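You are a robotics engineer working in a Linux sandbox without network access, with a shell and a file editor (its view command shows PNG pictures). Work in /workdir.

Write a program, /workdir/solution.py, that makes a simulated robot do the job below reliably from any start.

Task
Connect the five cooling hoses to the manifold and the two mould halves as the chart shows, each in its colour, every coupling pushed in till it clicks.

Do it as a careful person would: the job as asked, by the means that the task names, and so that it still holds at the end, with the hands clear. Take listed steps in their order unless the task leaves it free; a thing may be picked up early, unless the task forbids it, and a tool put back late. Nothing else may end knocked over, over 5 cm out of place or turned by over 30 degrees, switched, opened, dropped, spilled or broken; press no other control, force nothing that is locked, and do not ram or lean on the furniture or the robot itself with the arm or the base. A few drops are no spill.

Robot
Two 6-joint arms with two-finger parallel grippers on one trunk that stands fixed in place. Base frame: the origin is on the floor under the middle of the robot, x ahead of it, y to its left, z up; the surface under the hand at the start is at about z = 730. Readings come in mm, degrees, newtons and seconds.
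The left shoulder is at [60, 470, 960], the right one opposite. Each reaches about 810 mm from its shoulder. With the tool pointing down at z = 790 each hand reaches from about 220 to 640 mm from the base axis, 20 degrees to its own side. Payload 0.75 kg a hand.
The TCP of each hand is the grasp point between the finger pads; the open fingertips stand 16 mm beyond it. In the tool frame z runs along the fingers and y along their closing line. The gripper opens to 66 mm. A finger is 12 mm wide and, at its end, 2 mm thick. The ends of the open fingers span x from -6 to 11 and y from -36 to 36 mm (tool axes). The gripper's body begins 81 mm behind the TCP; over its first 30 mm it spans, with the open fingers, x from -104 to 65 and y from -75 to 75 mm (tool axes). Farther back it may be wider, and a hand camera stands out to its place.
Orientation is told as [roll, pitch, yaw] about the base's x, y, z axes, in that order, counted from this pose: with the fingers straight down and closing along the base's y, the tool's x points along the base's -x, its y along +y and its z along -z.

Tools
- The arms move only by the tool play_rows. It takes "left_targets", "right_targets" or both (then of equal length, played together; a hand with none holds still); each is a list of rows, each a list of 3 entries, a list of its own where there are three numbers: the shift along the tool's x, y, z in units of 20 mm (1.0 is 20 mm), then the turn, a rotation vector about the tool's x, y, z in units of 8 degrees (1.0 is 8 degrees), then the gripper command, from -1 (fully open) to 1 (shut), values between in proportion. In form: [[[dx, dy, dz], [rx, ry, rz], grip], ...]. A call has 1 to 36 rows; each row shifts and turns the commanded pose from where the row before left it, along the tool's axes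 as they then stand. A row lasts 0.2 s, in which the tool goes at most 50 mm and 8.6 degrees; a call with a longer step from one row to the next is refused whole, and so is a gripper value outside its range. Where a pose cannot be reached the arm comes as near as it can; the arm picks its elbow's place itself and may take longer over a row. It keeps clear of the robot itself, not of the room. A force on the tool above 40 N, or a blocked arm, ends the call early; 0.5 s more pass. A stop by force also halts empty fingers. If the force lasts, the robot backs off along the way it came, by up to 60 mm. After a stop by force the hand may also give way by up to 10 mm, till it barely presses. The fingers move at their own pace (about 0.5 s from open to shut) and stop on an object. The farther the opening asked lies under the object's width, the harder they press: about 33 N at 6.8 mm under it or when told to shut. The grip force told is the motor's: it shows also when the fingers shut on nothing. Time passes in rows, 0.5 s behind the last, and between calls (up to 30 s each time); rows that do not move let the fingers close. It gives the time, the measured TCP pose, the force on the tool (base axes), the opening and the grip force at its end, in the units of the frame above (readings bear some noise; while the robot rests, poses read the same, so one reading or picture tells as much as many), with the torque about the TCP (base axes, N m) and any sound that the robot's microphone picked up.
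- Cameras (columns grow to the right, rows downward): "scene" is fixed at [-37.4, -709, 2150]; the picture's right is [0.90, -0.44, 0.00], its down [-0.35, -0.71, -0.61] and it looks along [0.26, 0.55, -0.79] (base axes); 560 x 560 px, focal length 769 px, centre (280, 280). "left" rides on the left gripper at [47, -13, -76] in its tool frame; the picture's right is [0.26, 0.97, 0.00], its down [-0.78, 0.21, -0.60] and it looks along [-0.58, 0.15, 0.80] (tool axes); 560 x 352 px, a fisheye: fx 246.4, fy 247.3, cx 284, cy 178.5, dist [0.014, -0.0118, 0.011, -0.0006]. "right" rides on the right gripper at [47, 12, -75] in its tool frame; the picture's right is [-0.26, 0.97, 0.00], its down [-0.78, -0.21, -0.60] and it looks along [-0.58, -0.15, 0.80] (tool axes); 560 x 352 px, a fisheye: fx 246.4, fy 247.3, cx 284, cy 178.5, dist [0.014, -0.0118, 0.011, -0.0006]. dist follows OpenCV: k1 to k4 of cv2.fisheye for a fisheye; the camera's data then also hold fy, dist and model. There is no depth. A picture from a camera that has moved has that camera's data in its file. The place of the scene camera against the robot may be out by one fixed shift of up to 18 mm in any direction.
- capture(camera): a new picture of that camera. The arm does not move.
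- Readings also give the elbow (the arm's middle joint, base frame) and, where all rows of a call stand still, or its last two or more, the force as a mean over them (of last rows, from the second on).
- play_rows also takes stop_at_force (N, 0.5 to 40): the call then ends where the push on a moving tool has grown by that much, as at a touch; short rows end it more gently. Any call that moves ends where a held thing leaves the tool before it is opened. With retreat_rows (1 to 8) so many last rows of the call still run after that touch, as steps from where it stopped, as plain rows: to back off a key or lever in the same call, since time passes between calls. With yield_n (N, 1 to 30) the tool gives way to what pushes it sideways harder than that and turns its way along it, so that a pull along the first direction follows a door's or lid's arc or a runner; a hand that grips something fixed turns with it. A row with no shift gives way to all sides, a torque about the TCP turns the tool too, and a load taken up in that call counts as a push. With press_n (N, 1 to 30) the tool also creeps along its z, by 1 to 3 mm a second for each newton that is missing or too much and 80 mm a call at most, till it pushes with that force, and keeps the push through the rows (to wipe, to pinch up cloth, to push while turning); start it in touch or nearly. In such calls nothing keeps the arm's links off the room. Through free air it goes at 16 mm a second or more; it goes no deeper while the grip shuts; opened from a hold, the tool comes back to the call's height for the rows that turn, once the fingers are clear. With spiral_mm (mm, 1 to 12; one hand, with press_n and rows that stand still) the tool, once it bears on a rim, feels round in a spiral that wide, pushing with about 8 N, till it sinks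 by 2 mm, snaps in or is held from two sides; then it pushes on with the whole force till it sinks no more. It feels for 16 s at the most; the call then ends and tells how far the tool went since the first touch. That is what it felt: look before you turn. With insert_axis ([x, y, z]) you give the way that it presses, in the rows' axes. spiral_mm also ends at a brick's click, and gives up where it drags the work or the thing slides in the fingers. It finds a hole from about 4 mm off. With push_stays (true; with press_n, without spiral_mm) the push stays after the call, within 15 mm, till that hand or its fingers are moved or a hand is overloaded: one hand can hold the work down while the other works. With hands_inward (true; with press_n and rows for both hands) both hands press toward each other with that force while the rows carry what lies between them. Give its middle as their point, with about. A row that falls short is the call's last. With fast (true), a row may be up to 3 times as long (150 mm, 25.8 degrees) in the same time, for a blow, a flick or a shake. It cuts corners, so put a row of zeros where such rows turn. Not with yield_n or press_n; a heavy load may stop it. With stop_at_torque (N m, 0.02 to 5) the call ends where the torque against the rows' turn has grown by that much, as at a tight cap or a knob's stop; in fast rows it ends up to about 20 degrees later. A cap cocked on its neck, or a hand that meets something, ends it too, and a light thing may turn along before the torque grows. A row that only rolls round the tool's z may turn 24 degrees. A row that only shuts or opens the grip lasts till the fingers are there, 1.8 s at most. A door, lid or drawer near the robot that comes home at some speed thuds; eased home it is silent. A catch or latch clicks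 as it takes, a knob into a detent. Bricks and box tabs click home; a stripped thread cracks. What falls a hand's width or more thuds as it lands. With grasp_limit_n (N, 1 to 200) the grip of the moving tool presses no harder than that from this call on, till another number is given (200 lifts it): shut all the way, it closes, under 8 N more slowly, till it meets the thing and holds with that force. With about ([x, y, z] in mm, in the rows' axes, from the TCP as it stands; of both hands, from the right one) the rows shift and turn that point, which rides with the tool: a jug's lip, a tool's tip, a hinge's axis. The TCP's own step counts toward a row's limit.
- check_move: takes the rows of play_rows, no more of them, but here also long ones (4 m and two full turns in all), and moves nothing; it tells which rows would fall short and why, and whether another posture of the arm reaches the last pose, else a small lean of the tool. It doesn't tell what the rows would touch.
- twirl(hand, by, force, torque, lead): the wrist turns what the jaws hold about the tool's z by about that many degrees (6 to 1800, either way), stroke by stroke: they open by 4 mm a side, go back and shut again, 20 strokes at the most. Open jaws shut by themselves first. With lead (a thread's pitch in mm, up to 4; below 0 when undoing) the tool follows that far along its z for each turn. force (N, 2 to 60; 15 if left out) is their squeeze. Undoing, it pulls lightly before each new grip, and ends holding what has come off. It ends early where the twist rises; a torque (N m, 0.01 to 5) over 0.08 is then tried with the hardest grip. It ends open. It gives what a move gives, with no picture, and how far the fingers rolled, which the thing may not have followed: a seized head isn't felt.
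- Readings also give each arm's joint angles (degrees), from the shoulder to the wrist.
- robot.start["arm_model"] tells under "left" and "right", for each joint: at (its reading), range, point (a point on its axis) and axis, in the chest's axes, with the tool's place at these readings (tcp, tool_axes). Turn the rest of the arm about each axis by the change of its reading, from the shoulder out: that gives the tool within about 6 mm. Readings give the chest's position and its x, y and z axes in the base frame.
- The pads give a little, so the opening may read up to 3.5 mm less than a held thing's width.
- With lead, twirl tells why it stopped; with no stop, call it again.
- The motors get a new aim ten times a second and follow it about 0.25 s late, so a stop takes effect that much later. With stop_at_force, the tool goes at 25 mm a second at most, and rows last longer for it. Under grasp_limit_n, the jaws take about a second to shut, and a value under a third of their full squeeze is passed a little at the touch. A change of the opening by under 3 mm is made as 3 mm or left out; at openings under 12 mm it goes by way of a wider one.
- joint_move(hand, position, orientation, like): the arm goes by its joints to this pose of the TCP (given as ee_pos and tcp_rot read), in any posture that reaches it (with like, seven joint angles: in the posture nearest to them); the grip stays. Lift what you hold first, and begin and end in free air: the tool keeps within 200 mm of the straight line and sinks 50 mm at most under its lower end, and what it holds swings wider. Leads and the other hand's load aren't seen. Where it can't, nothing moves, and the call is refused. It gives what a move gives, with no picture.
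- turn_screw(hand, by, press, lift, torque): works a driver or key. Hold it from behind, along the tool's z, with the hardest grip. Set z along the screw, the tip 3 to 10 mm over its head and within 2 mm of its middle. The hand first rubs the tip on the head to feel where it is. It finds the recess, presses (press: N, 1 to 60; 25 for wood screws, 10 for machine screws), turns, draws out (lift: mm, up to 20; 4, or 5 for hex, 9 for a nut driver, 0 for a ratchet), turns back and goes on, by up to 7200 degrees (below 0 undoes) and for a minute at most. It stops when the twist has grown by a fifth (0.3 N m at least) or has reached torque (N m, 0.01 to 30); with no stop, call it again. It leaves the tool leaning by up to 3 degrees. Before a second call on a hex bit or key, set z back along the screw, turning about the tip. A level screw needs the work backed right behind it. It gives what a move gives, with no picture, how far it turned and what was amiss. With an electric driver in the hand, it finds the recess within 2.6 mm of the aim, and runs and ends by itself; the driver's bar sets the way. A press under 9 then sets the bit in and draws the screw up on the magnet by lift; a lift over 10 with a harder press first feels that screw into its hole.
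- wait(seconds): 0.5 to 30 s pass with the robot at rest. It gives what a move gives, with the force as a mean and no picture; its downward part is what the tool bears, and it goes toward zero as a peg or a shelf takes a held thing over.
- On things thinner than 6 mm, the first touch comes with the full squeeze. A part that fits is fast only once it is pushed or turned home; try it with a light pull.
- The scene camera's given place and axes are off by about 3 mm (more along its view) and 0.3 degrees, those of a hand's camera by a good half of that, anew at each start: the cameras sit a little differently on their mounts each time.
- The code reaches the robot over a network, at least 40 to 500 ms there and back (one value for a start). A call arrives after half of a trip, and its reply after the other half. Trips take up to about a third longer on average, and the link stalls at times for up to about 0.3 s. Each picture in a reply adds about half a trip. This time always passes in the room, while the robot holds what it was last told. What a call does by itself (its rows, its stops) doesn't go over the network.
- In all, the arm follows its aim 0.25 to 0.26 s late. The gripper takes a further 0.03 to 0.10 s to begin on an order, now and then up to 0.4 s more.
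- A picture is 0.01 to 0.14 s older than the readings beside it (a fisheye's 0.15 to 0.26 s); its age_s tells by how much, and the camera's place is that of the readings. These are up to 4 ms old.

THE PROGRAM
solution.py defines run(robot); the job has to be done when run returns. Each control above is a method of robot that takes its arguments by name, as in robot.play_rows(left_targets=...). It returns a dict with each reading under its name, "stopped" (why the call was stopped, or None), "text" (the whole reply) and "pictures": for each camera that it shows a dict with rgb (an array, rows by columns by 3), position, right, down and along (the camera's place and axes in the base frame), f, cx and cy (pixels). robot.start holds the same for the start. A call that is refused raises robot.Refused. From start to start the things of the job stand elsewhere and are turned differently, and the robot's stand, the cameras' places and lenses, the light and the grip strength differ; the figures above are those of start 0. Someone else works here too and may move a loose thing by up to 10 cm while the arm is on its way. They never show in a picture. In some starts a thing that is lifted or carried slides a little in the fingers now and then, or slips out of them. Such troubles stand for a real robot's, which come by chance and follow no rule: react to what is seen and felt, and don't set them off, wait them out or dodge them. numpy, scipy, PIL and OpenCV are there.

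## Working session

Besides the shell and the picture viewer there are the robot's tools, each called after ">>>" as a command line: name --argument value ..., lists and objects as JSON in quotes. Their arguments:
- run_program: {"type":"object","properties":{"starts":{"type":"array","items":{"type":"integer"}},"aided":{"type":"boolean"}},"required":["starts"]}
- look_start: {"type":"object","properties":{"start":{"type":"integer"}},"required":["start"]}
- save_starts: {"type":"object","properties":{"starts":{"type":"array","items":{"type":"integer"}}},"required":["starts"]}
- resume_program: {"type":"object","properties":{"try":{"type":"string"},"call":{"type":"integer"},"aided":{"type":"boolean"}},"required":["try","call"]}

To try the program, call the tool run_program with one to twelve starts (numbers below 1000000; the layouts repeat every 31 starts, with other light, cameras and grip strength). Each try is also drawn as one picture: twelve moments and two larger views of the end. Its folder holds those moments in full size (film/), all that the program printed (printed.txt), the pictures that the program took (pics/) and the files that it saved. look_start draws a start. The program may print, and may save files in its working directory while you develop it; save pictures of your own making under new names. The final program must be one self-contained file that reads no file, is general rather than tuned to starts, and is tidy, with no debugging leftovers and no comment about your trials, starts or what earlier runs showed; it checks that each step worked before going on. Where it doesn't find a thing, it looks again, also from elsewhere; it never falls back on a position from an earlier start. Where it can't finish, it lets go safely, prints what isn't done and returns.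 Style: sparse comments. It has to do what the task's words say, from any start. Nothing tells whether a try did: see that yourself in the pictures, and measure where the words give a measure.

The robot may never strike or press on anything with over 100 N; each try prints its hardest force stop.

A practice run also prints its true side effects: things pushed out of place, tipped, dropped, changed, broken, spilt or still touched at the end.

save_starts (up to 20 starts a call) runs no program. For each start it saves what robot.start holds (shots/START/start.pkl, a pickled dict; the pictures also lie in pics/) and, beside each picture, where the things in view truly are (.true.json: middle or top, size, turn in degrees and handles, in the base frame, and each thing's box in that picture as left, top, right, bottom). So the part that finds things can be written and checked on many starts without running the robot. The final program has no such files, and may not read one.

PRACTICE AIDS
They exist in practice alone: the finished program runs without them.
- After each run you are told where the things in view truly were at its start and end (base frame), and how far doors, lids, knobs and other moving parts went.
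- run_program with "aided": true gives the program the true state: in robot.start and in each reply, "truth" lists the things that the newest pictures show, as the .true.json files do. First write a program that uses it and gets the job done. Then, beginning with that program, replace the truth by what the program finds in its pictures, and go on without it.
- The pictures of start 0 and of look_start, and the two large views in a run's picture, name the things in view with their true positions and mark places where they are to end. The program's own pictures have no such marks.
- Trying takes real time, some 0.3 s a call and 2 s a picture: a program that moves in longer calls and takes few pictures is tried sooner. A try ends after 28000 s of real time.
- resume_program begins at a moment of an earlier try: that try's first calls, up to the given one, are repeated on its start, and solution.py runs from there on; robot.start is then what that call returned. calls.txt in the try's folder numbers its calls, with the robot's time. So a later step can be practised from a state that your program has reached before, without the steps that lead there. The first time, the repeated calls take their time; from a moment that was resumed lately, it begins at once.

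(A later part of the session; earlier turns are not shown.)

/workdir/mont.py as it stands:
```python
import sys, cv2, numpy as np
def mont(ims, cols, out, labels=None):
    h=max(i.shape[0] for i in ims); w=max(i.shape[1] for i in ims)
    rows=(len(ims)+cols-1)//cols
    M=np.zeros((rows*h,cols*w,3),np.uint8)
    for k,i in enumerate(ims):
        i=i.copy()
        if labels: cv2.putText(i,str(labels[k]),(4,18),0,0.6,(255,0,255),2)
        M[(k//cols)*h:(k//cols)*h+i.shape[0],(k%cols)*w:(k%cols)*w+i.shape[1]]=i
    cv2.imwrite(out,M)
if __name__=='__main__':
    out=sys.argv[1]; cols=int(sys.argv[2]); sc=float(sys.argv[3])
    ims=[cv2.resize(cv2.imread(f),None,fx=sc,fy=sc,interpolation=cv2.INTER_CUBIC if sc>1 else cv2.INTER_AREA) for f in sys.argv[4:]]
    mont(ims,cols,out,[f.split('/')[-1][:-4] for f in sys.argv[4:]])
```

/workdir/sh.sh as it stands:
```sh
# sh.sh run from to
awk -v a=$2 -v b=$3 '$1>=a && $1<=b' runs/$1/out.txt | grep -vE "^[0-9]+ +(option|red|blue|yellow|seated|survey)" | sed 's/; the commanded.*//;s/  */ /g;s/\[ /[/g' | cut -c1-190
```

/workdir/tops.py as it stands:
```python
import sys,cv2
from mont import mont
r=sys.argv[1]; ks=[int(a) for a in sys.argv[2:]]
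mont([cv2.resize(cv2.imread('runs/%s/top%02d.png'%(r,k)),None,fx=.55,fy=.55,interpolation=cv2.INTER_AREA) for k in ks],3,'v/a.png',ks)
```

View /workdir/v/a.png

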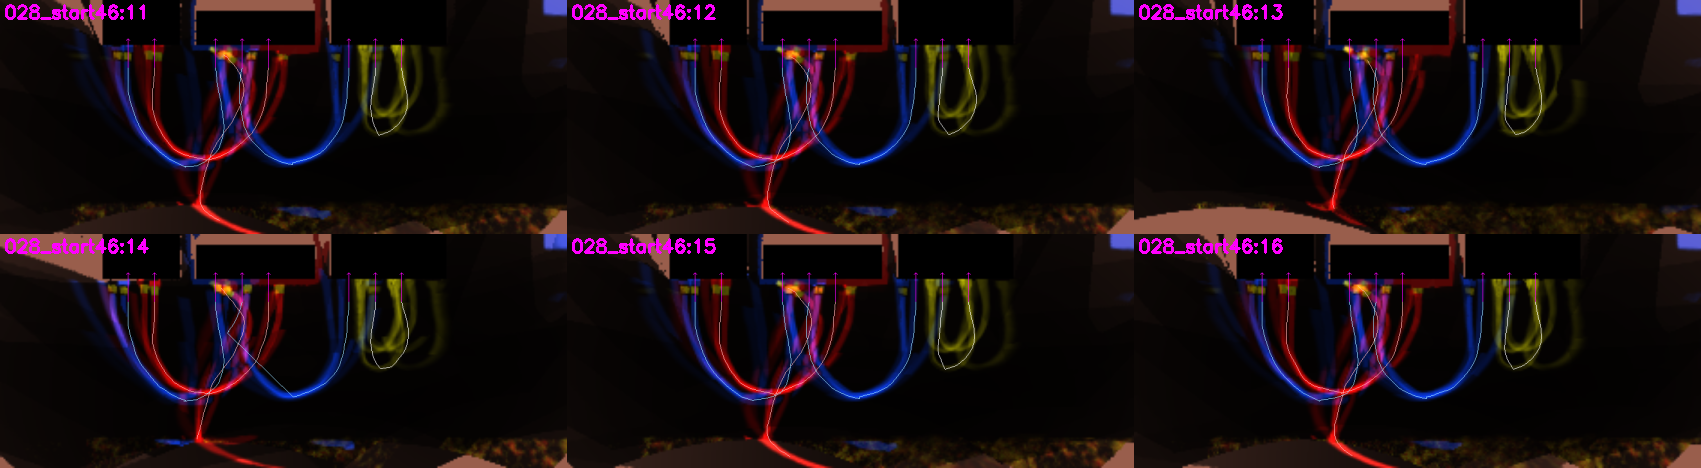

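>>> run_program --starts '[46,68,54,67,50,69]' --aided true

```text
start 46: the program ran to its end; ended at 1031 s after 652 calls; force stops 0; side effects: none; picture: runs/029_start46/film.png
truly, at the start (base frame, mm): blue hose middle [301.0, 210.0, 734.0]; blue hose coupling middle [314.0, 444.0, 738.0], turned 177.0 degrees; blue hose coupling middle [291.0, -24.0, 738.0], turned -3.0 degrees; blue hose middle [367.0, 5.0, 734.0]; blue hose coupling middle [340.0, 237.0, 738.0], turned -175.0 degrees; blue hose coupling middle [398.0, -227.0, 738.0], turned 7.0 degrees; red hose middle [450.0, 269.0, 782.0]; red hose coupling middle [342.0, 467.0, 738.0], turned -153.0 degrees; red hose coupling middle [587.0, 91.0, 820.0], turned 40.0 degrees; red hose middle [446.0, 147.0, 735.0]; red hose coupling middle [446.0, 381.0, 738.0], turned -180.0 degrees; red hose coupling middle [449.0, -87.0, 738.0], turned 1.0 degrees; yellow hose middle [425.0, 154.0, 735.0]; yellow hose coupling middle [427.0, 303.0, 738.0], turned 179.0 degrees; yellow hose coupling middle [422.0, 5.0, 738.0], turned -1.0 degrees; green riser block middle [320.0, -345.0, 755.0], turned -90.0 degrees
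truly, at the end (base frame, mm): blue hose middle [377.0, 295.0, 757.0]; blue hose coupling middle [497.0, 372.0, 775.0], turned 85.0 degrees; blue hose coupling middle [497.0, 226.0, 775.0], turned -88.0 degrees; blue hose middle [378.0, 90.0, 763.0]; blue hose coupling middle [497.0, 182.0, 775.0], turned -57.0 degrees; blue hose coupling middle [497.0, 5.0, 775.0], turned -88.0 degrees; red hose middle [385.0, 215.0, 756.0]; red hose coupling middle [497.0, 328.0, 775.0], turned -88.0 degrees; red hose coupling middle [496.0, 137.0, 775.0], turned 92.0 degrees; red hose middle [394.0, 9.0, 762.0]; red hose coupling middle [496.0, 95.0, 774.0], turned -92.0 degrees; red hose coupling middle [496.0, -126.0, 775.0], turned -93.0 degrees; yellow hose middle [414.0, -60.0, 771.0]; yellow hose coupling middle [497.0, -38.0, 775.0], turned 87.0 degrees; yellow hose coupling middle [496.0, -84.0, 775.0], turned 93.0 degrees; green riser block middle [320.0, -345.0, 755.0], turned -90.0 degrees

start 68: the program ran to its end; ended at 1945 s after 1146 calls; force stops 0; side effects: ch blue0 b on the floor; picture: runs/029_start68/film.png
truly, at the start (base frame, mm): blue hose middle [402.0, 334.0, 776.0]; blue hose coupling middle [290.0, 528.0, 739.0], turned -150.0 degrees; blue hose coupling middle [545.0, 166.0, 820.0], turned 50.0 degrees; blue hose middle [263.0, 221.0, 735.0]; blue hose coupling middle [251.0, 455.0, 738.0], turned -177.0 degrees; blue hose coupling middle [276.0, -12.0, 738.0], turned 3.0 degrees; red hose middle [334.0, 306.0, 739.0]; red hose coupling middle [369.0, 537.0, 738.0], turned -7.0 degrees; red hose coupling middle [286.0, 77.0, 738.0], turned 170.0 degrees; red hose middle [420.0, 191.0, 735.0]; red hose coupling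 middle [418.0, 424.0, 738.0], turned -175.0 degrees; red hose coupling middle [417.0, -43.0, 738.0], turned 1.0 degrees; yellow hose middle [387.0, 177.0, 735.0]; yellow hose coupling middle [387.0, 325.0, 738.0], turned -175.0 degrees; yellow hose coupling middle [380.0, 28.0, 738.0], turned -5.0 degrees; green riser block middle [360.0, -295.0, 755.0], turned -90.0 degrees
truly, at the end (base frame, mm): blue hose middle [336.0, 356.0, 783.0]; blue hose coupling middle [447.0, 422.0, 774.0], turned 58.0 degrees; blue hose coupling middle [447.0, 276.0, 774.0], turned 93.0 degrees; red hose middle [330.0, 280.0, 755.0]; red hose coupling middle [447.0, 378.0, 775.0], turned -88.0 degrees; red hose coupling middle [447.0, 188.0, 775.0], turned -96.0 degrees; red hose middle [333.0, 31.0, 760.0]; red hose coupling middle [447.0, 144.0, 775.0], turned 92.0 degrees; red hose coupling middle [446.0, -77.0, 775.0], turned 94.0 degrees; yellow hose middle [365.0, -11.0, 768.0]; yellow hose coupling middle [447.0, 11.0, 775.0], turned 80.0 degrees; yellow hose coupling middle [447.0, -34.0, 774.0], turned 94.0 degrees; green riser block middle [360.0, -295.0, 755.0], turned -90.0 degrees; green riser block middle [270.0, -295.0, 755.0], turned -90.0 degrees; silver core plate middle [450.0, -376.0, 739.0], turned -90.0 degrees; red retainer plate middle [360.0, -418.0, 735.0], turned -90.0 degrees
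Setback: the fingers came down on something
Setback: the fingers came down on something
Setback: the coupling sits badly in the fingers
Setback: the coupling did not click
Setback: it is not where it was
Setback: the fingers came down on something
Setback: the coupling sits badly in the fingers

start 54: the program ran to its end; ended at 1996 s after 1148 calls; force stops 0; side effects: none; picture: runs/029_start54/film.png
truly, at the start (base frame, mm): blue hose middle [258.0, 174.0, 734.0]; blue hose coupling middle [273.0, 407.0, 738.0], turned 176.0 degrees; blue hose coupling middle [248.0, -60.0, 738.0], turned -3.0 degrees; blue hose middle [325.0, 99.0, 739.0]; blue hose coupling middle [472.0, 270.0, 739.0], turned 125.0 degrees; blue hose coupling middle [260.0, -119.0, 738.0], turned -7.0 degrees; red hose middle [312.0, 89.0, 735.0]; red hose coupling middle [319.0, 323.0, 738.0], turned 179.0 degrees; red hose coupling middle [303.0, -145.0, 738.0], turned -2.0 degrees; red hose middle [386.0, 135.0, 735.0]; red hose coupling middle [413.0, 367.0, 738.0], turned 175.0 degrees; red hose coupling middle [360.0, -97.0, 738.0], turned -5.0 degrees; yellow hose middle [383.0, 199.0, 737.0]; yellow hose coupling middle [370.0, 347.0, 738.0], turned -178.0 degrees; yellow hose coupling middle [423.0, 57.0, 738.0], turned 16.0 degrees; hose chart middle [690.0, 215.0, 863.0], turned -94.0 degrees
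truly, at the end (base frame, mm): blue hose middle [343.0, 253.0, 768.0]; blue hose coupling middle [446.0, 371.0, 775.0], turned 83.0 degrees; blue hose coupling middle [446.0, 225.0, 775.0], turned -91.0 degrees; blue hose middle [330.0, 97.0, 761.0]; blue hose coupling middle [447.0, 183.0, 775.0], turned -92.0 degrees; blue hose coupling middle [447.0, 5.0, 775.0], turned -91.0 degrees; red hose middle [336.0, -20.0, 755.0]; red hose coupling middle [447.0, 95.0, 775.0], turned -93.0 degrees; red hose middle [323.0, 177.0, 746.0]; red hose coupling middle [447.0, 328.0, 775.0], turned -87.0 degrees; red hose coupling middle [312.0, -46.0, 738.0], turned -172.0 degrees; yellow hose middle [365.0, -63.0, 771.0]; yellow hose coupling middle [447.0, -39.0, 775.0], turned -94.0 degrees; yellow hose coupling middle [447.0, -84.0, 775.0], turned 92.0 degrees; green riser block middle [270.0, -345.0, 755.0], turned -90.0 degrees; green riser block middle [360.0, -345.0, 755.0], turned -90.0 degrees
Setback: the coupling sits badly in the fingers
Setback: the fingers came down on something
Setback: the fingers came down on something
Setback: the hose is caught
Setback: the hose is caught
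Setback: the fingers came down on something
Setback: the fingers came down on something
Setback: the fingers came down on something
Setback: the fingers came down on something

start 67: the program ran to its end; ended at 1135 s after 696 calls; force stops 0; side effects: none; picture: runs/029_start67/film.png
truly, at the start (base frame, mm): blue hose middle [277.0, 167.0, 734.0]; blue hose coupling middle [283.0, 401.0, 738.0], turned 179.0 degrees; blue hose coupling middle [275.0, -67.0, 738.0], turned -1.0 degrees; blue hose middle [406.0, 8.0, 737.0]; blue hose coupling middle [319.0, 222.0, 738.0], turned -135.0 degrees; blue hose coupling middle [439.0, -222.0, 738.0], turned -1.0 degrees; red hose middle [414.0, 135.0, 735.0]; red hose coupling middle [351.0, 360.0, 738.0], turned 18.0 degrees; red hose coupling middle [443.0, -96.0, 738.0], turned -178.0 degrees; red hose middle [384.0, 121.0, 737.0]; red hose coupling middle [425.0, 352.0, 738.0], turned -175.0 degrees; red hose coupling middle [351.0, -110.0, 738.0], turned -6.0 degrees; yellow hose middle [474.0, 165.0, 735.0]; yellow hose coupling middle [472.0, 314.0, 738.0], turned 1.0 degrees; yellow hose coupling middle [476.0, 16.0, 738.0], turned -178.0 degrees; hose chart middle [722.0, 71.0, 863.0], turned -83.0 degrees
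truly, at the end (base frame, mm): blue hose middle [377.0, 295.0, 756.0]; blue hose coupling middle [497.0, 372.0, 775.0], turned 89.0 degrees; blue hose coupling middle [497.0, 226.0, 775.0], turned 90.0 degrees; blue hose middle [379.0, 107.0, 756.0]; blue hose coupling middle [496.0, 182.0, 775.0], turned -88.0 degrees; blue hose coupling middle [496.0, 6.0, 775.0], turned -93.0 degrees; red hose middle [385.0, 222.0, 755.0]; red hose coupling middle [497.0, 328.0, 775.0], turned 82.0 degrees; red hose coupling middle [497.0, 138.0, 775.0], turned 92.0 degrees; red hose middle [382.0, -15.0, 762.0]; red hose coupling middle [497.0, 94.0, 775.0], turned -90.0 degrees; red hose coupling middle [497.0, -127.0, 775.0], turned -90.0 degrees; yellow hose middle [415.0, -60.0, 769.0]; yellow hose coupling middle [497.0, -39.0, 775.0], turned 88.0 degrees; yellow hose coupling middle [497.0, -84.0, 775.0], turned 93.0 degrees; green riser block middle [320.0, -345.0, 755.0], turned -90.0 degrees
Setback: the fingers came down on something

start 50: the program ran to its end; ended at 1578 s after 918 calls; force stops 0; side effects: none; picture: runs/029_start50/film.png
truly, at the start (base frame, mm): blue hose middle [241.0, 178.0, 734.0]; blue hose coupling middle [254.0, 412.0, 738.0], turned 177.0 degrees; blue hose coupling middle [227.0, -56.0, 738.0], turned -5.0 degrees; blue hose middle [257.0, 64.0, 734.0]; blue hose coupling middle [274.0, 297.0, 738.0], turned 176.0 degrees; blue hose coupling middle [241.0, -170.0, 738.0], turned -5.0 degrees; red hose middle [332.0, 164.0, 735.0]; red hose coupling middle [348.0, 398.0, 738.0], turned 176.0 degrees; red hose coupling middle [318.0, -69.0, 738.0], turned -4.0 degrees; red hose middle [415.0, 118.0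, 735.0]; red hose coupling middle [417.0, 352.0, 738.0], turned 180.0 degrees; red hose coupling middle [416.0, -116.0, 738.0], turned 0.0 degrees; yellow hose middle [379.0, 155.0, 735.0]; yellow hose coupling middle [378.0, 304.0, 738.0], turned 0.0 degrees; yellow hose coupling middle [379.0, 6.0, 738.0], turned -179.0 degrees; green riser block middle [360.0, -345.0, 755.0], turned -90.0 degrees
truly, at the end (base frame, mm): blue hose middle [358.0, 240.0, 778.0]; blue hose coupling middle [445.0, 371.0, 775.0], turned -87.0 degrees; blue hose coupling middle [446.0, 225.0, 775.0], turned -87.0 degrees; blue hose middle [330.0, 92.0, 751.0]; blue hose coupling middle [447.0, 182.0, 775.0], turned 85.0 degrees; blue hose coupling middle [447.0, 5.0, 774.0], turned -93.0 degrees; red hose middle [334.0, 216.0, 784.0]; red hose coupling middle [445.0, 328.0, 775.0], turned -80.0 degrees; red hose coupling middle [447.0, 137.0, 774.0], turned -96.0 degrees; red hose middle [318.0, 34.0, 764.0]; red hose coupling middle [447.0, 95.0, 775.0], turned 87.0 degrees; red hose coupling middle [327.0, -163.0, 738.0], turned 17.0 degrees; yellow hose middle [364.0, -62.0, 770.0]; yellow hose coupling middle [447.0, -39.0, 775.0], turned 89.0 degrees; yellow hose coupling middle [446.0, -84.0, 775.0], turned 92.0 degrees; green riser block middle [360.0, -345.0, 755.0], turned -90.0 degrees
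Setback: it is not where it was
Setback: it is not where it was
Setback: it is not where it was
Setback: it is not where it was
Setback: the fingers did not shut on it
Setback: the fingers did not shut on it
Setback: it is not where it was
Setback: the fingers did not shut on it
Setback: it is not where it was
Setback: the fingers did not shut on it
Setback: the hose is caught

start 69: the program ran to its end; ended at 1198 s after 659 calls; force stops 0; side effects: none; picture: runs/029_start69/film.png
truly, at the start (base frame, mm): blue hose middle [284.0, 123.0, 734.0]; blue hose coupling middle [283.0, 357.0, 738.0], turned -179.0 degrees; blue hose coupling middle [289.0, -111.0, 738.0], turned 1.0 degrees; blue hose middle [324.0, 157.0, 734.0]; blue hose coupling middle [322.0, 391.0, 738.0], turned -179.0 degrees; blue hose coupling middle [329.0, -77.0, 738.0], turned 1.0 degrees; red hose middle [474.0, 124.0, 735.0]; red hose coupling middle [476.0, 358.0, 738.0], turned 180.0 degrees; red hose coupling middle [475.0, -110.0, 738.0], turned 0.0 degrees; red hose middle [383.0, 136.0, 735.0]; red hose coupling middle [393.0, 370.0, 738.0], turned 178.0 degrees; red hose coupling middle [377.0, -97.0, 738.0], turned -2.0 degrees; yellow hose middle [423.0, 150.0, 735.0]; yellow hose coupling middle [426.0, 299.0, 738.0], turned -2.0 degrees; yellow hose coupling middle [419.0, 1.0, 738.0], turned 179.0 degrees; green riser block middle [320.0, -345.0, 755.0], turned -90.0 degrees
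truly, at the end (base frame, mm): blue hose middle [395.0, 134.0, 765.0]; blue hose coupling middle [497.0, 182.0, 775.0], turned -89.0 degrees; blue hose coupling middle [497.0, 5.0, 775.0], turned -101.0 degrees; blue hose middle [376.0, 296.0, 762.0]; blue hose coupling middle [496.0, 372.0, 775.0], turned 89.0 degrees; blue hose coupling middle [497.0, 226.0, 775.0], turned 82.0 degrees; red hose middle [391.0, 10.0, 771.0]; red hose coupling middle [497.0, 94.0, 774.0], turned -87.0 degrees; red hose coupling middle [497.0, -126.0, 775.0], turned 87.0 degrees; red hose middle [391.0, 203.0, 756.0]; red hose coupling middle [497.0, 327.0, 775.0], turned -75.0 degrees; red hose coupling middle [497.0, 137.0, 775.0], turned 93.0 degrees; yellow hose middle [414.0, -59.0, 768.0]; yellow hose coupling middle [497.0, -38.0, 775.0], turned 88.0 degrees; yellow hose coupling middle [496.0, -84.0, 775.0], turned 93.0 degrees; green riser block middle [320.0, -345.0, 755.0], turned -90.0 degrees
```

```bash
cd /workdir; cat > ev.sh <<'E'
grep -E "^[0-9]+ (survey|PLUG|SHIFT|SETBACK|RESEAT|END)" runs/$1/out.txt | sed 's/  */ /g;s/\[ /[/g;s/ cpu.*//;s/survey \([0-9]*\).*/#\1/' | awk '/#/{printf "\n%s ", $2; next} {printf "%s | ", $0}' | cut -c1-250; echo
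E
sh ev.sh 029_start68; python3 tops.py 029_start68 1 2 3 4 5 6 7 8 9 10 11 12 13 14 15 16 17 18
```

```text
#1 28 SHIFT blue 1 left False [-43.6 -113.8 53.2 -55.8 28. 0. ] 22.0 by [-239. -176.8 175. -55.8 0. 0. ] 175.0 to [-150. -160. 30. -85.8 0. 0. ] | 
#2 61 PLUG yellow E left [-79.2 -389.1 10.3 -95.7 22.1 7. ] 30.0 | 
#3 107 SHIFT yellow 1 right False [-146.7 -379.4 14.2 115.4 6.7 0. ] 22.0 by [-111.8 -453. 138. 115.4 20. 0. ] 138.0 to [-90. -385. 30. 100.4 20. 0. ] | 119 SETBACK the fingers came down on something | 
#4 136 SHIFT yellow 1 right False [-139.6 -397.8 18.9 121. 7.5 0. ] 22.0 by [-97.3 -468.2 152.2 121. 20. 0. ] 131.8328812907464 to [-105. -400. 30. 91. 20. 0.] | 148 SETBACK the fingers came down on something | 
#5 165 SHIFT yellow 1 left False [-175.6 -307. 6.1 103.8 -0.9 0. ] 13.0 by [-162.9 -358.6 85. 103.8 0. 0. ] 85.0 to [-135. -295. 30. 88.8 0. 0. ] | 
#6 206 SHIFT yellow 1 left False [-160.1 -371. 6.6 -69. 6. 0. ] 13.0 by [-135.3 -435.6 123. -69. 0. 0. ] 123.0 to [-120. -355. 30. -84. 0. 0.] | 
#7 240 PLUG blue A left [-206.7 26.5 11.1 93.8 20.2 14. ] 25.0 | 
#8 284 SHIFT blue 1 left False [-168.2 -104.1 14.7 -120. 12. 0. ] 22.0 by [-125. -29.3 175. -120. 20. 0. ] 175.0 to [-60. -55. 30. -105. 20. 0.] | 
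#9 313 SHIFT yellow 1 left False [-182.2 -338.5 6.6 -69. 6. 0. ] 22.0 by [-157.7 -402.2 93. -69. 0. 0. ] 93.0 to [-150. -310. 30. -84. 0. 0.] | 
#10 348 PLUG yellow D left [-197.3 -281.8 13.4 102.7 30.9 20. ] 21.0 | 
#11 392 PLUG red 3 left [-215. -298.5 11.3 -91.5 20.3 -14. ] 30.0 | 
#12 438 SHIFT red 1 left True [-237.2 101.2 10.2 91.5 0.2 26. ] 30.0 by [-213.1 101.7 85. 91.5 0. 0. ] 85.0 to [-165. 95. 30. 91.5 0. 0. ] | 
#13 472 PLUG red B left [-166.9 101.6 7.5 73.3 20.1 0. ] 30.0 | 
#14 539 SHIFT red 1 left False [-45.4 -379.3 8.8 -84.9 20. 13. ] 22.0 by [-91.7 -286.9 108. -84.9 20. 0. ] 108.0 to [-105. -445. 30. -84.9 20. 0. ] | 
#15 571 PLUG blue 1 left [-136.5 -353.2 9.3 -104.6 19.8 0. ] 30.0 | 
#16 627 PLUG red F right [-102.4 -518.9 15.6 -94.9 -1. 0. ] 30.0 | 686 SETBACK the coupling sits badly in the fingers | 
#17 713 PLUG red F right [-96.2 -559.6 11.4 -85.4 4.6 0. ] 30.0 | 779 SETBACK the coupling did not click | 790 RESEAT F [-12. -500. 46.] | 
#18 814 SHIFT blue 1 right False [-202.7 -553.8 198.9 155.9 89. 0. ] 22.0 by [-84.1 -606.9 199.8 155.9 0. 0. ] 123.0 to [-120. -430. 30. 95.9 0. 0. ] | 817 SETBACK it is not where it was | 
#19 838 PLUG red F right [-35.8 -527.3 9.5 -29.8 22.8 0. ] 30.0 | 850 SETBACK the fingers came down on something | 
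#20 873 PLUG red F right [-35.2 -525.1 10.4 -28.4 21.8 7. ] 30.0 | 954 SETBACK the coupling sits badly in the fingers | 
#21 978 PLUG red F right [-80.2 -571.1 8.9 -42.6 20.4 0. ] 30.0 | 
#22 1051 SHIFT red 1 left False [-190.3 -226. 6.5 91.5 5. 0. ] 22.0 by [-188.2 -305.7 108. 91.5 0. 0. ] 94.47792421617552 to [-105. -175. 30. 76.5 0. 0. ] | 
#23 1088 PLUG red 4 left [-100.8 -118.8 27.5 77.9 4.7 0. ] 30.0 | 
#24 
#25 1146 END False ['1', '3', '4', 'A', 'B', 'D', 'E', 'F'] | 
```

View /workdir/v/a.png

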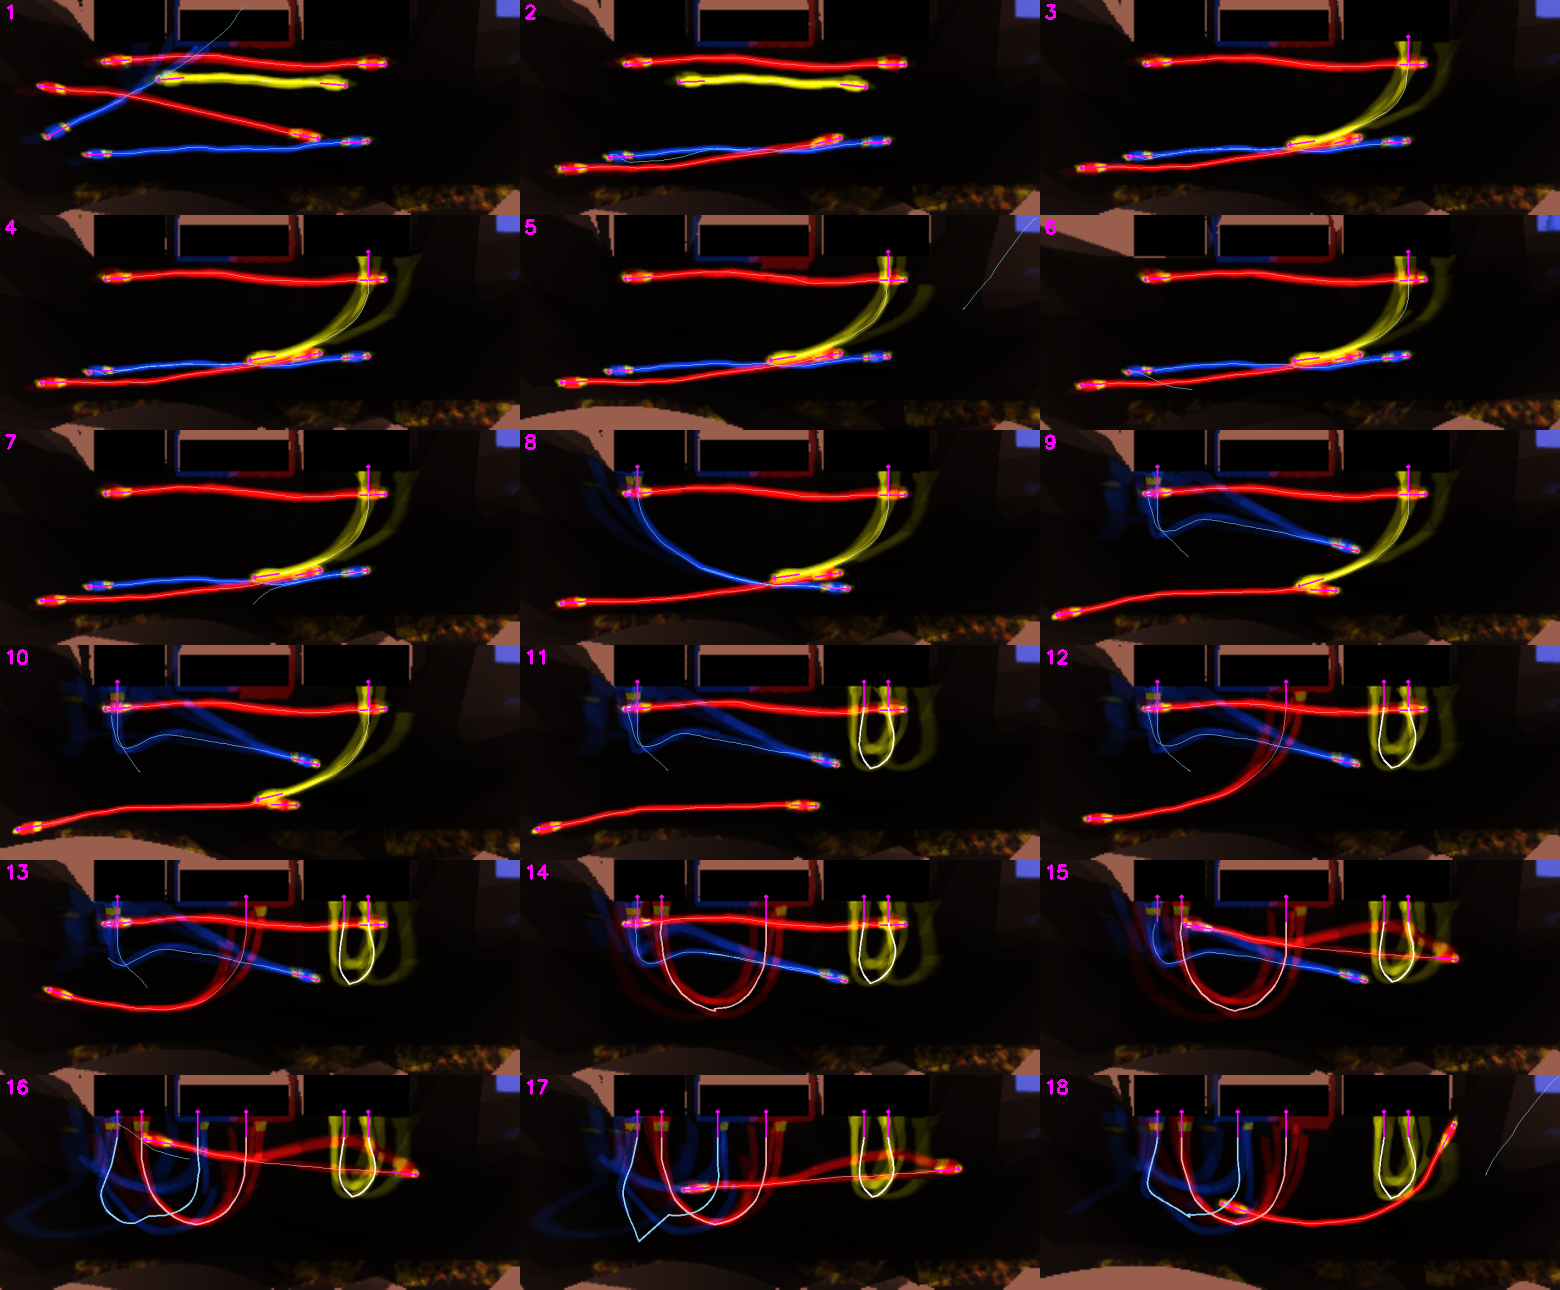

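```bash
cd /workdir && sh sh.sh 029_start68 26 62; ls runs/029_start68/film | head -20; head -60 runs/029_start68/calls.txt | tail -36 | cut -c1-150
```

```text
28 SHIFT blue 1 left False [-43.6 -113.8 53.2 -55.8 28. 0. ] 22.0 by [-239. -176.8 175. -55.8 0. 0. ] 175.0 to [-150. -160. 30. -85.8 0. 0. ] cpu 18
31 hover hose [-1.2 -0.8 0. ] 0.89
33 hover hose [0. 0. -0.] 0.93
37 down 5.0 [-0.3 2.4 4.5 0.3 0. -0.2] [-3.6 1.1 3.7]
38 down 2.0 [-0.2 1.4 1.8 0.2 0.1 -0.1] [-4.3 1.2 2.9]
39 down -1.0 [0.7 -0.5 -0.2 0.2 0.2 -0.1] [-3.6 1.7 4.1]
40 shut 6.1 [0.8 -0.1 -1.6 0.1 -0. -0. ] [-3.9 2.5 0.1]
41 carry 0 [3.6 -4. 1.2] [5.1 -2.1 -4.3] 6.1
42 carry 1 [0.6 7.1 -3.3] [-1.6 4.1 -1.6] 6.1
43 carry 2 [-1.7 -2.3 1.1] [-5.7 2.4 -0.7] 6.1
49 ** None thud, thud
61 PLUG yellow E left [-79.2 -389.1 10.3 -95.7 22.1 7. ] 30.0 cpu 31
00_0s.png
01_53s.png
02_120s.png
03_170s.png
04_294s.png
05_444s.png
06_678s.png
07_926s.png
08_1152s.png
09_1347s.png
10_1666s.png
11_1945s.png
25 30.4 s capture
26 33.3 s play_rows
27 33.5 s capture
28 33.8 s capture
29 53.3 s play_rows
30 55.3 s play_rows
31 55.4 s capture
32 57.2 s play_rows
33 57.3 s capture
34 58.8 s play_rows
35 59.9 s play_rows
36 61.0 s play_rows
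37 62.7 s play_rows
38 63.8 s play_rows
39 64.9 s play_rows
40 66.5 s play_rows
41 68.4 s play_rows
42 72.9 s play_rows
43 75.4 s play_rows
44 80.1 s play_rows
45 81.4 s play_rows
46 82.6 s play_rows
47 83.9 s play_rows
48 85.0 s play_rows
49 88.5 s play_rows
50 92.8 s play_rows
51 92.9 s capture
52 93.3 s capture
53 96.2 s play_rows
54 96.4 s capture
55 96.7 s capture
56 99.9 s play_rows
57 100.0 s capture
58 100.4 s capture
59 103.3 s play_rows
60 103.4 s capture
```

View /workdir/runs/029_start68/film.png

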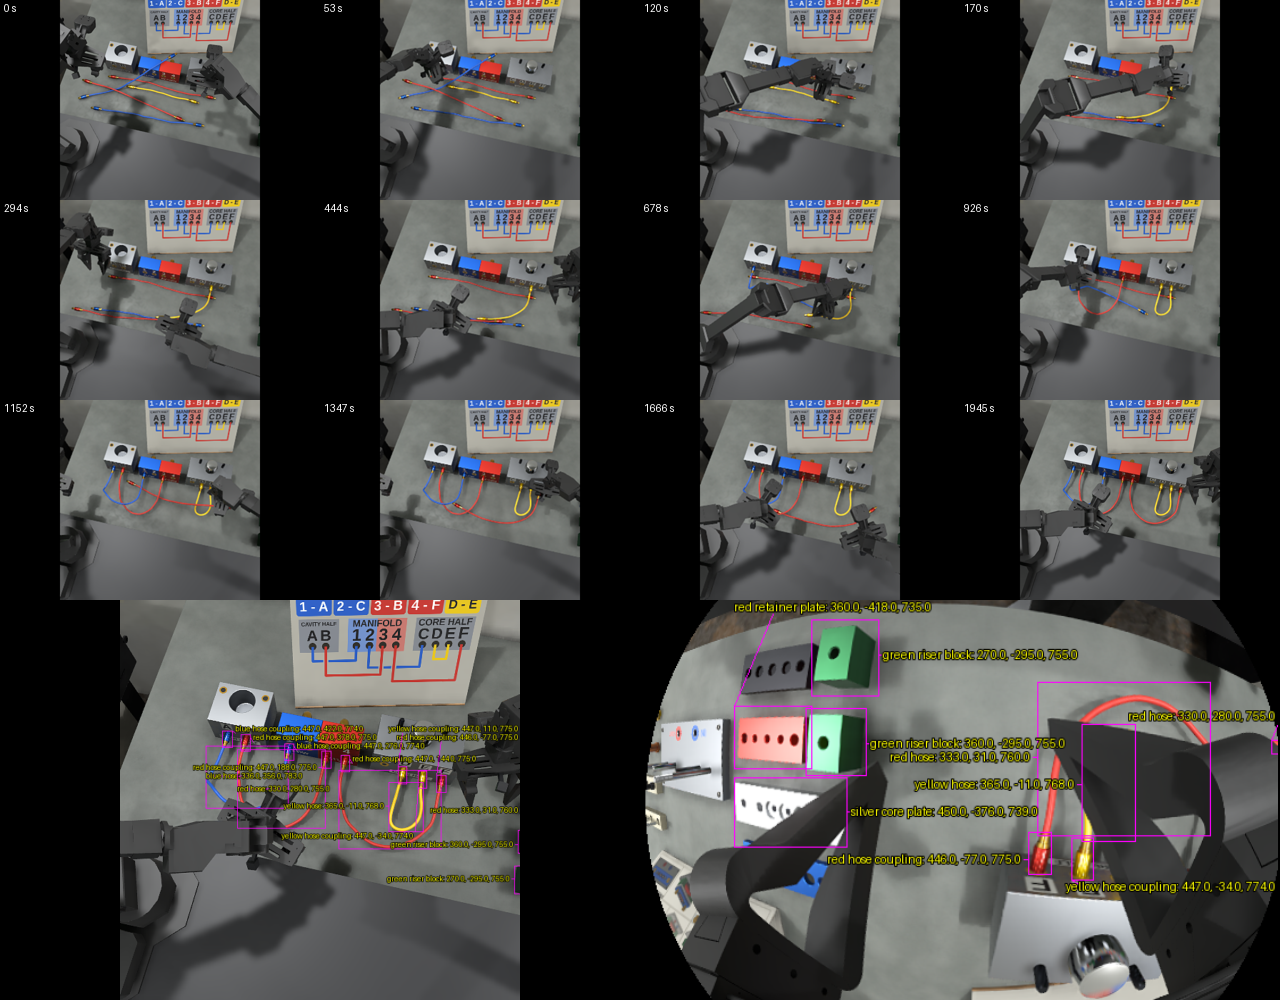

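```bash
cd /workdir && sh ev.sh 029_start54; python3 tops.py 029_start54 1 2 3 4 5 6 7 8 9 10 11 12 13 14 15 16 17 18 19 20 21 22 23 24
```

```text
#1 28 PLUG yellow E left [-39.7 -309.8 12.1 -70.2 18.1 7. ] 30.0 | 86 SETBACK the coupling sits badly in the fingers | 
#2 101 PLUG yellow E right [-115.8 -531.2 12.7 -84.9 23. 0. ] 30.0 | 
#3 168 SHIFT yellow 1 right False [-146.4 -357.3 7.2 99.4 13. 0. ] 22.0 by [-132.1 -443.5 123. 99.4 20. 0. ] 123.0 to [-120. -385. 30. 84.4 20. 0. ] | 
#4 202 PLUG yellow D right [-153.4 -260.2 14.1 91.3 23.7 0. ] 30.0 | 214 SETBACK the fingers came down on something | 
#5 231 PLUG yellow D left [-153.9 -260.6 14.9 91.2 10.1 -7. ] 30.0 | 
#6 290 PLUG blue 2 left [-37.8 -113.6 10.9 52.3 16.7 -7. ] 21.0 | 301 SETBACK the fingers came down on something | 
#7 318 PLUG blue A left [-186.7 29.8 9.4 85. 20.3 0. ] 30.0 | 
#8 364 PLUG blue 1 left [-244.1 -336.8 11.1 -98.1 17.1 -20. ] 30.0 | 
#9 409 SHIFT red 0 left False [-51.7 -49.6 6.2 -94.9 -1.7 0. ] 22.0 by [-89.6 -105. 85. -94.9 0. 0. ] 85.0 to [-90. -100. 30. -94.9 0. 0. ] | 
#10 445 PLUG blue C right [-223.1 -529.2 12.8 -101.6 19.4 -14. ] 30.0 | 
#11 504 PLUG blue 2 left [-33.1 -89.6 9.8 28.8 19.4 0. ] 30.0 | 
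#12 585 SHIFT red 1 left False [-147.7 -89.7 8.1 83.2 28. 0. ] 22.0 by [-157.2 -168.9 85. 83.2 20. 0. ] 85.0 to [-135. -145. 30. 83.2 20. 0. ] | 
#13 619 PLUG red F right [-163.6 -569. 10.9 -94.2 20.2 0. ] 30.0 | 
#14 662 PLUG red 4 left [-156.7 -147.2 9.2 72.1 21.4 0. ] 30.0 | 686 SETBACK the hose is caught | 
#15 709 SHIFT red 1 left True [-166.8 -168.6 10.6 -114.1 22.2 -13. ] 30.0 by [-147.9 -154.2 85. -114.1 20. 0. ] 85.0 to [-120. -130. 30. -84.1 20. 0. ] | 
#16 743 PLUG red 4 left [-129.5 -142.5 9.3 70.9 21.4 0. ] 30.0 | 765 SETBACK the hose is caught | 
#17 788 PLUG red 4 left [-142.8 -166.6 7.9 66.8 17.5 0. ] 25.0 | 801 SETBACK the fingers came down on something | 
#18 824 PLUG red 4 left [-142.7 -164.6 9.4 66.5 20.8 0. ] 25.0 | 835 SETBACK the fingers came down on something | 
#19 858 PLUG red 4 left [-142.8 -163.8 11. 66.9 21.4 -7. ] 25.0 | 868 SETBACK the fingers came down on something | 
#20 891 PLUG red 4 left [-142.6 -163.1 9.4 66.7 21.5 0. ] 25.0 | 901 SETBACK the fingers came down on something | 
#21 924 SHIFT red 1 left False [-167. -239.3 8.8 78.5 20. 13. ] 17.0 by [-174.3 -333.6 108. 78.5 20. 0. ] 108.0 to [-180. -205. 30. 93.5 20. 0. ] | 
#22 961 SHIFT red 1 left False [-161. -193.8 34.7 62.2 -21.6 0. ] 22.0 by [-176.7 -223.6 85.8 62.2 0. 0. ] 85.0 to [-180. -160. 30. 92.2 0. 0. ] | 
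#23 995 PLUG red 4 left [-170.4 -149.1 12.9 65.5 5.8 -14. ] 21.0 | 
#24 1080 PLUG red B left [-88.8 -58.8 9.4 82.2 22.3 0. ] 30.0 | 
#25 1127 SHIFT red 1 right False [-131. -381.4 6.1 -75.9 1. 0. ] 22.0 by [-144.3 -328.1 85. -75.9 0. 0. ] 85.0 to [-150. -355. 30. -105.9 0. 0. ] | 1148 END False ['1', '2', '4', 'A', 'B', 'C', 'D', 'E', 'F'] | 
```

View /workdir/v/a.png

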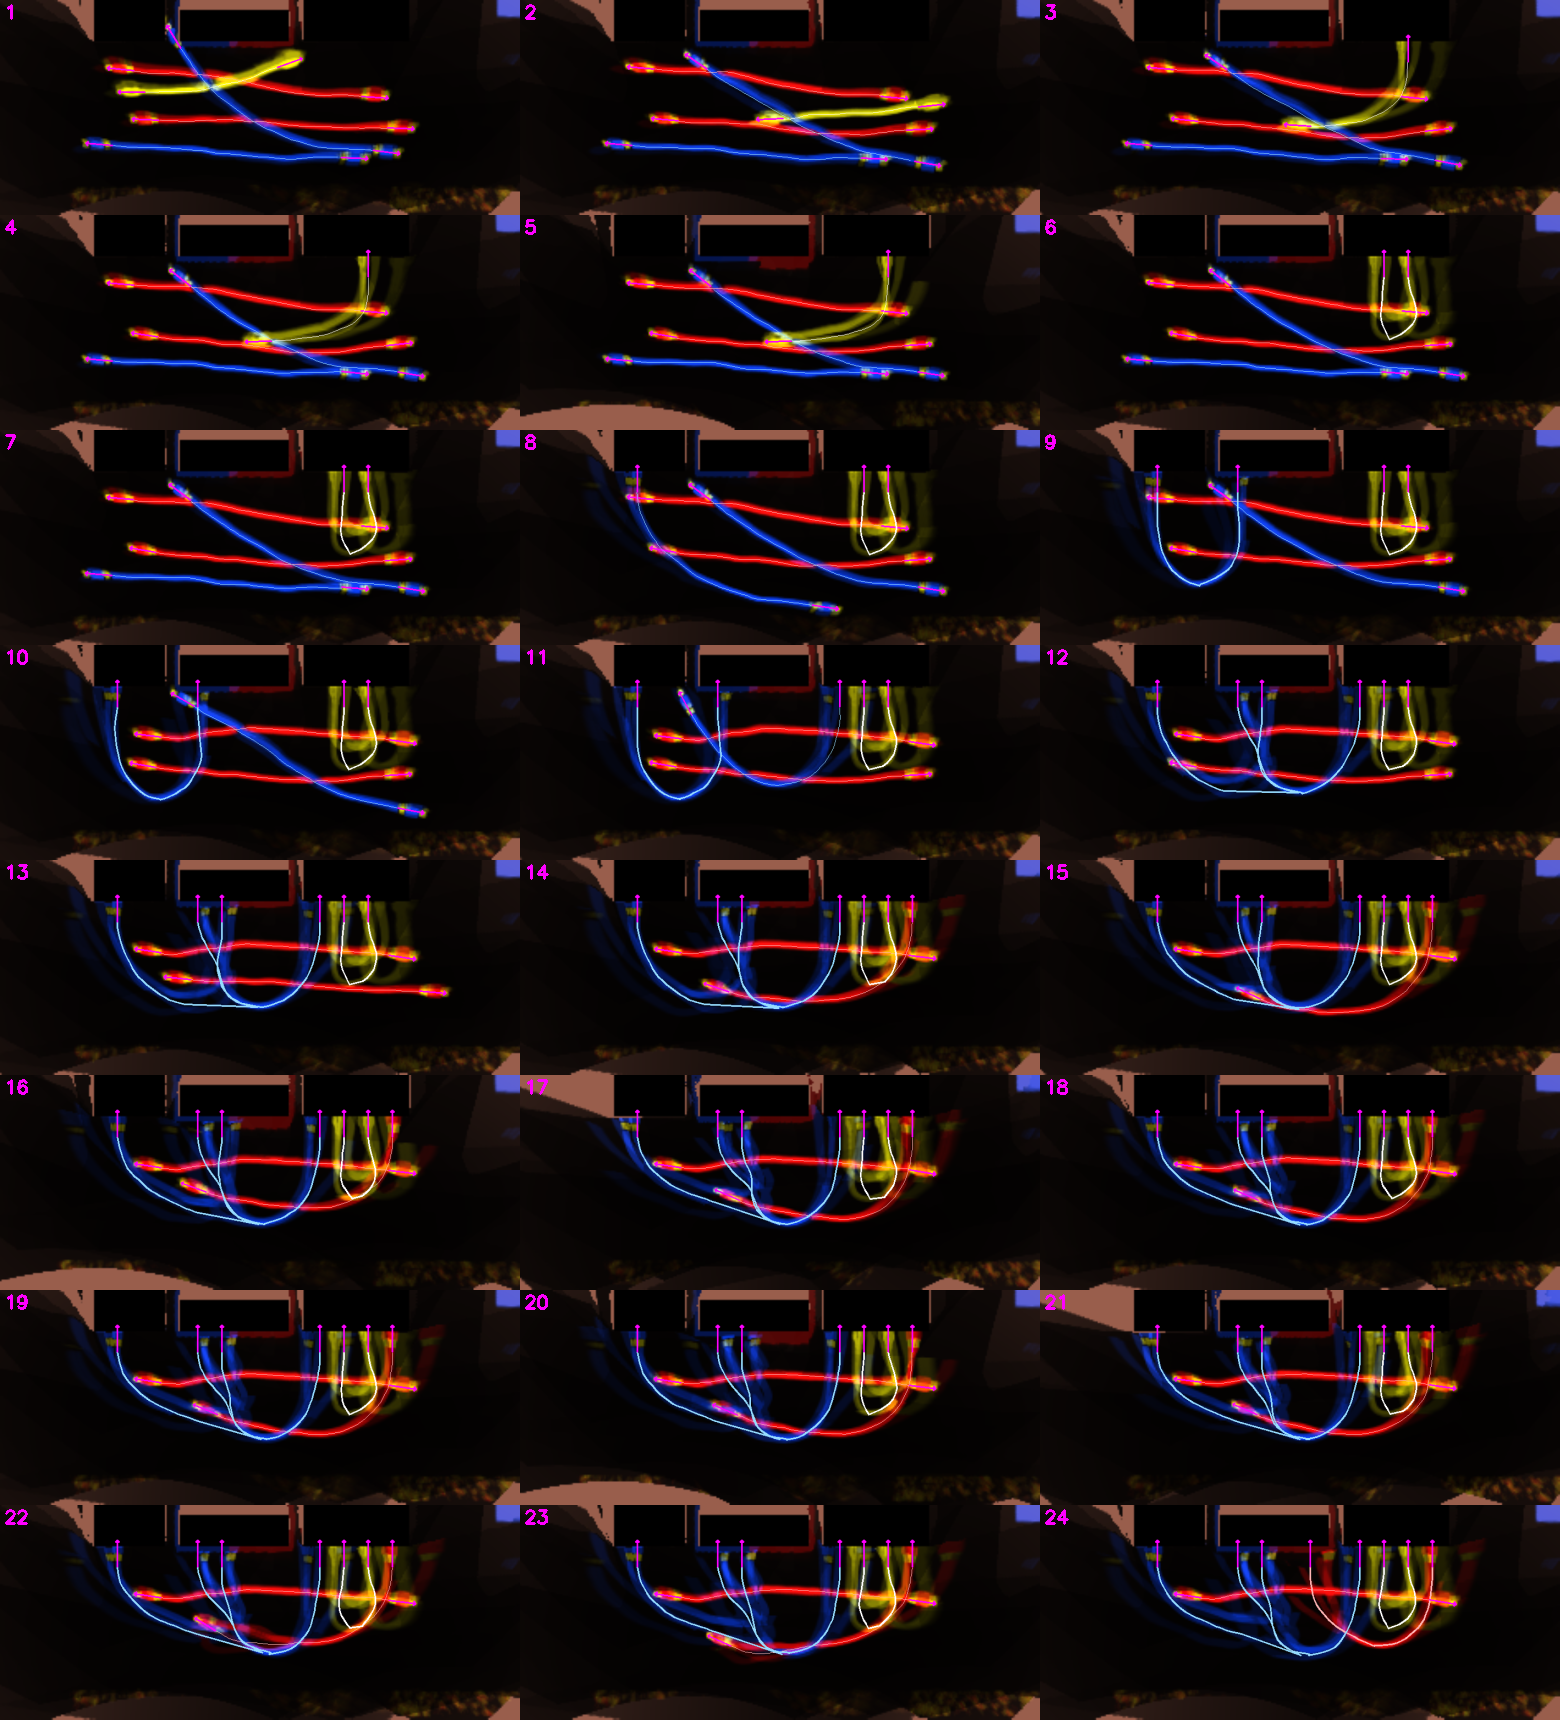

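```bash
cd /workdir && sh ev.sh 029_start50; python3 tops.py 029_start50 1 2 3 4 5 6 7 8 9 10 11 12 13 14 15 16 17 18 19 20 21 22 23 24
```

```text
#1 28 PLUG yellow E left [-78.8 -361.6 10.2 -89.9 21.3 7. ] 30.0 | 
#2 75 PLUG yellow D right [-130.5 -257.1 13.6 73.1 27.4 14. ] 30.0 | 
#3 133 PLUG blue 2 left [-183.8 -80.9 10. 84.8 21.1 0. ] 25.0 | 
#4 191 PLUG blue C right [-223.8 -528.2 12.2 -94.7 20.5 -14. ] 30.0 | 
#5 237 PLUG red B left [-112. 19.3 9. 83.8 20.3 0. ] 30.0 | 
#6 291 PLUG red 3 left [-171.2 -393.6 9.5 -81. 20.1 0. ] 30.0 | 
#7 336 PLUG blue A left [-204.4 34.4 9.7 86.7 19.9 7. ] 30.0 | 
#8 383 PLUG blue 1 left [-236. -336.1 12. -93.2 20.3 -20. ] 30.0 | 
#9 429 SHIFT red 1 right True [-43.1 -483.6 11.8 87.9 17.1 -13. ] 30.0 by [-85. -499.3 85. 87.9 20. 0. ] 85.0 to [-105. -520. 30. 87.9 20. 0. ] | 
#10 463 PLUG red F right [-104.2 -515.6 10. -95.9 19.5 0. ] 30.0 | 468 SETBACK it is not where it was | 
#11 491 PLUG red F right [-104.2 -515. 11. -95.4 19.3 7. ] 30.0 | 496 SETBACK it is not where it was | 
#12 519 PLUG red F right [-103.7 -515.2 10.8 -95.5 19. -7. ] 30.0 | 524 SETBACK it is not where it was | 
#13 547 PLUG red F right [-104.1 -515.7 9.9 -96. 20.1 0. ] 30.0 | 552 SETBACK it is not where it was | 
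#14 575 PLUG red 4 left [-37.6 -64.5 11.4 78.3 26. -14. ] 30.0 | 
#15 655 SHIFT red 1 left False [-219.3 -164.5 24. 154.8 8. 0. ] 17.0 by [-144.5 -199.8 175. 154.8 20. 0. ] 175.0 to [-60. -340. 30. 259.8 20. 0. ] | 
#16 684 SHIFT red 1 left False [-124.9 -64.5 59. -153.7 20. 0. ] 17.0 by [-175.3 -89.3 123. -153.7 20. 0. ] 123.0 to [-165. -10. 30. -138.7 20. 0. ] | 695 SETBACK the fingers did not shut on it | 
#17 718 SHIFT red 1 left False [-67.3 -45. 55.6 8. 16. 13. ] 22.0 by [-138.5 -66.4 107.1 8. 20. 0. ] 85.0 to [-120. 50. 30. 8. 20. 0.] | 730 SETBACK the fingers did not shut on it | 
#18 753 SHIFT red 1 left False [-40.6 -205.9 313.6 15. 89. 0. ] 22.0 by [-166.2 -239.5 314.6 15. 0. 0. ] 108.0 to [-165. 20. 30. 30. 0. 0.] | 756 SETBACK it is not where it was | 
#19 
#20 
#21 792 SHIFT red 1 left False [-154.9 -81.5 62.3 -131.9 32.1 13. ] 22.0 by [-193.2 -108.6 153. -131.9 20. 0. ] 99.76802023508026 to [-165. -40. 30. -131.9 20. 0. ] | 805 SETBACK the fingers did not shut on it | 
#22 828 SHIFT red 1 left False [-105. -231.2 254.3 5. 89. 13. ] 22.0 by [-234.5 -242.8 255.3 5. 0. 0. ] 153.0 to [-165. -430. 30. -85. 0. 0.] | 831 SETBACK it is not where it was | 
#23 843 SHIFT red 1 left False [-137.9 -71. 60.7 -146.3 28. 13. ] 22.0 by [-184.8 -89.2 138. -146.3 20. 0. ] 138.0 to [-165. -40. 30. -131.3 20. 0. ] | 854 SETBACK the fingers did not shut on it | 
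#24 877 SHIFT red 1 left False [-180. -166.6 72.3 95.5 9.8 13. ] 22.0 by [-159.8 -249.4 175. 95.5 20. 0. ] 175.0 to [-135. -220. 30. 95.5 20. 0. ] | 895 SETBACK the hose is caught | 
#25 918 END False ['1', '2', '3', '4', 'A', 'B', 'C', 'D', 'E'] | 
```

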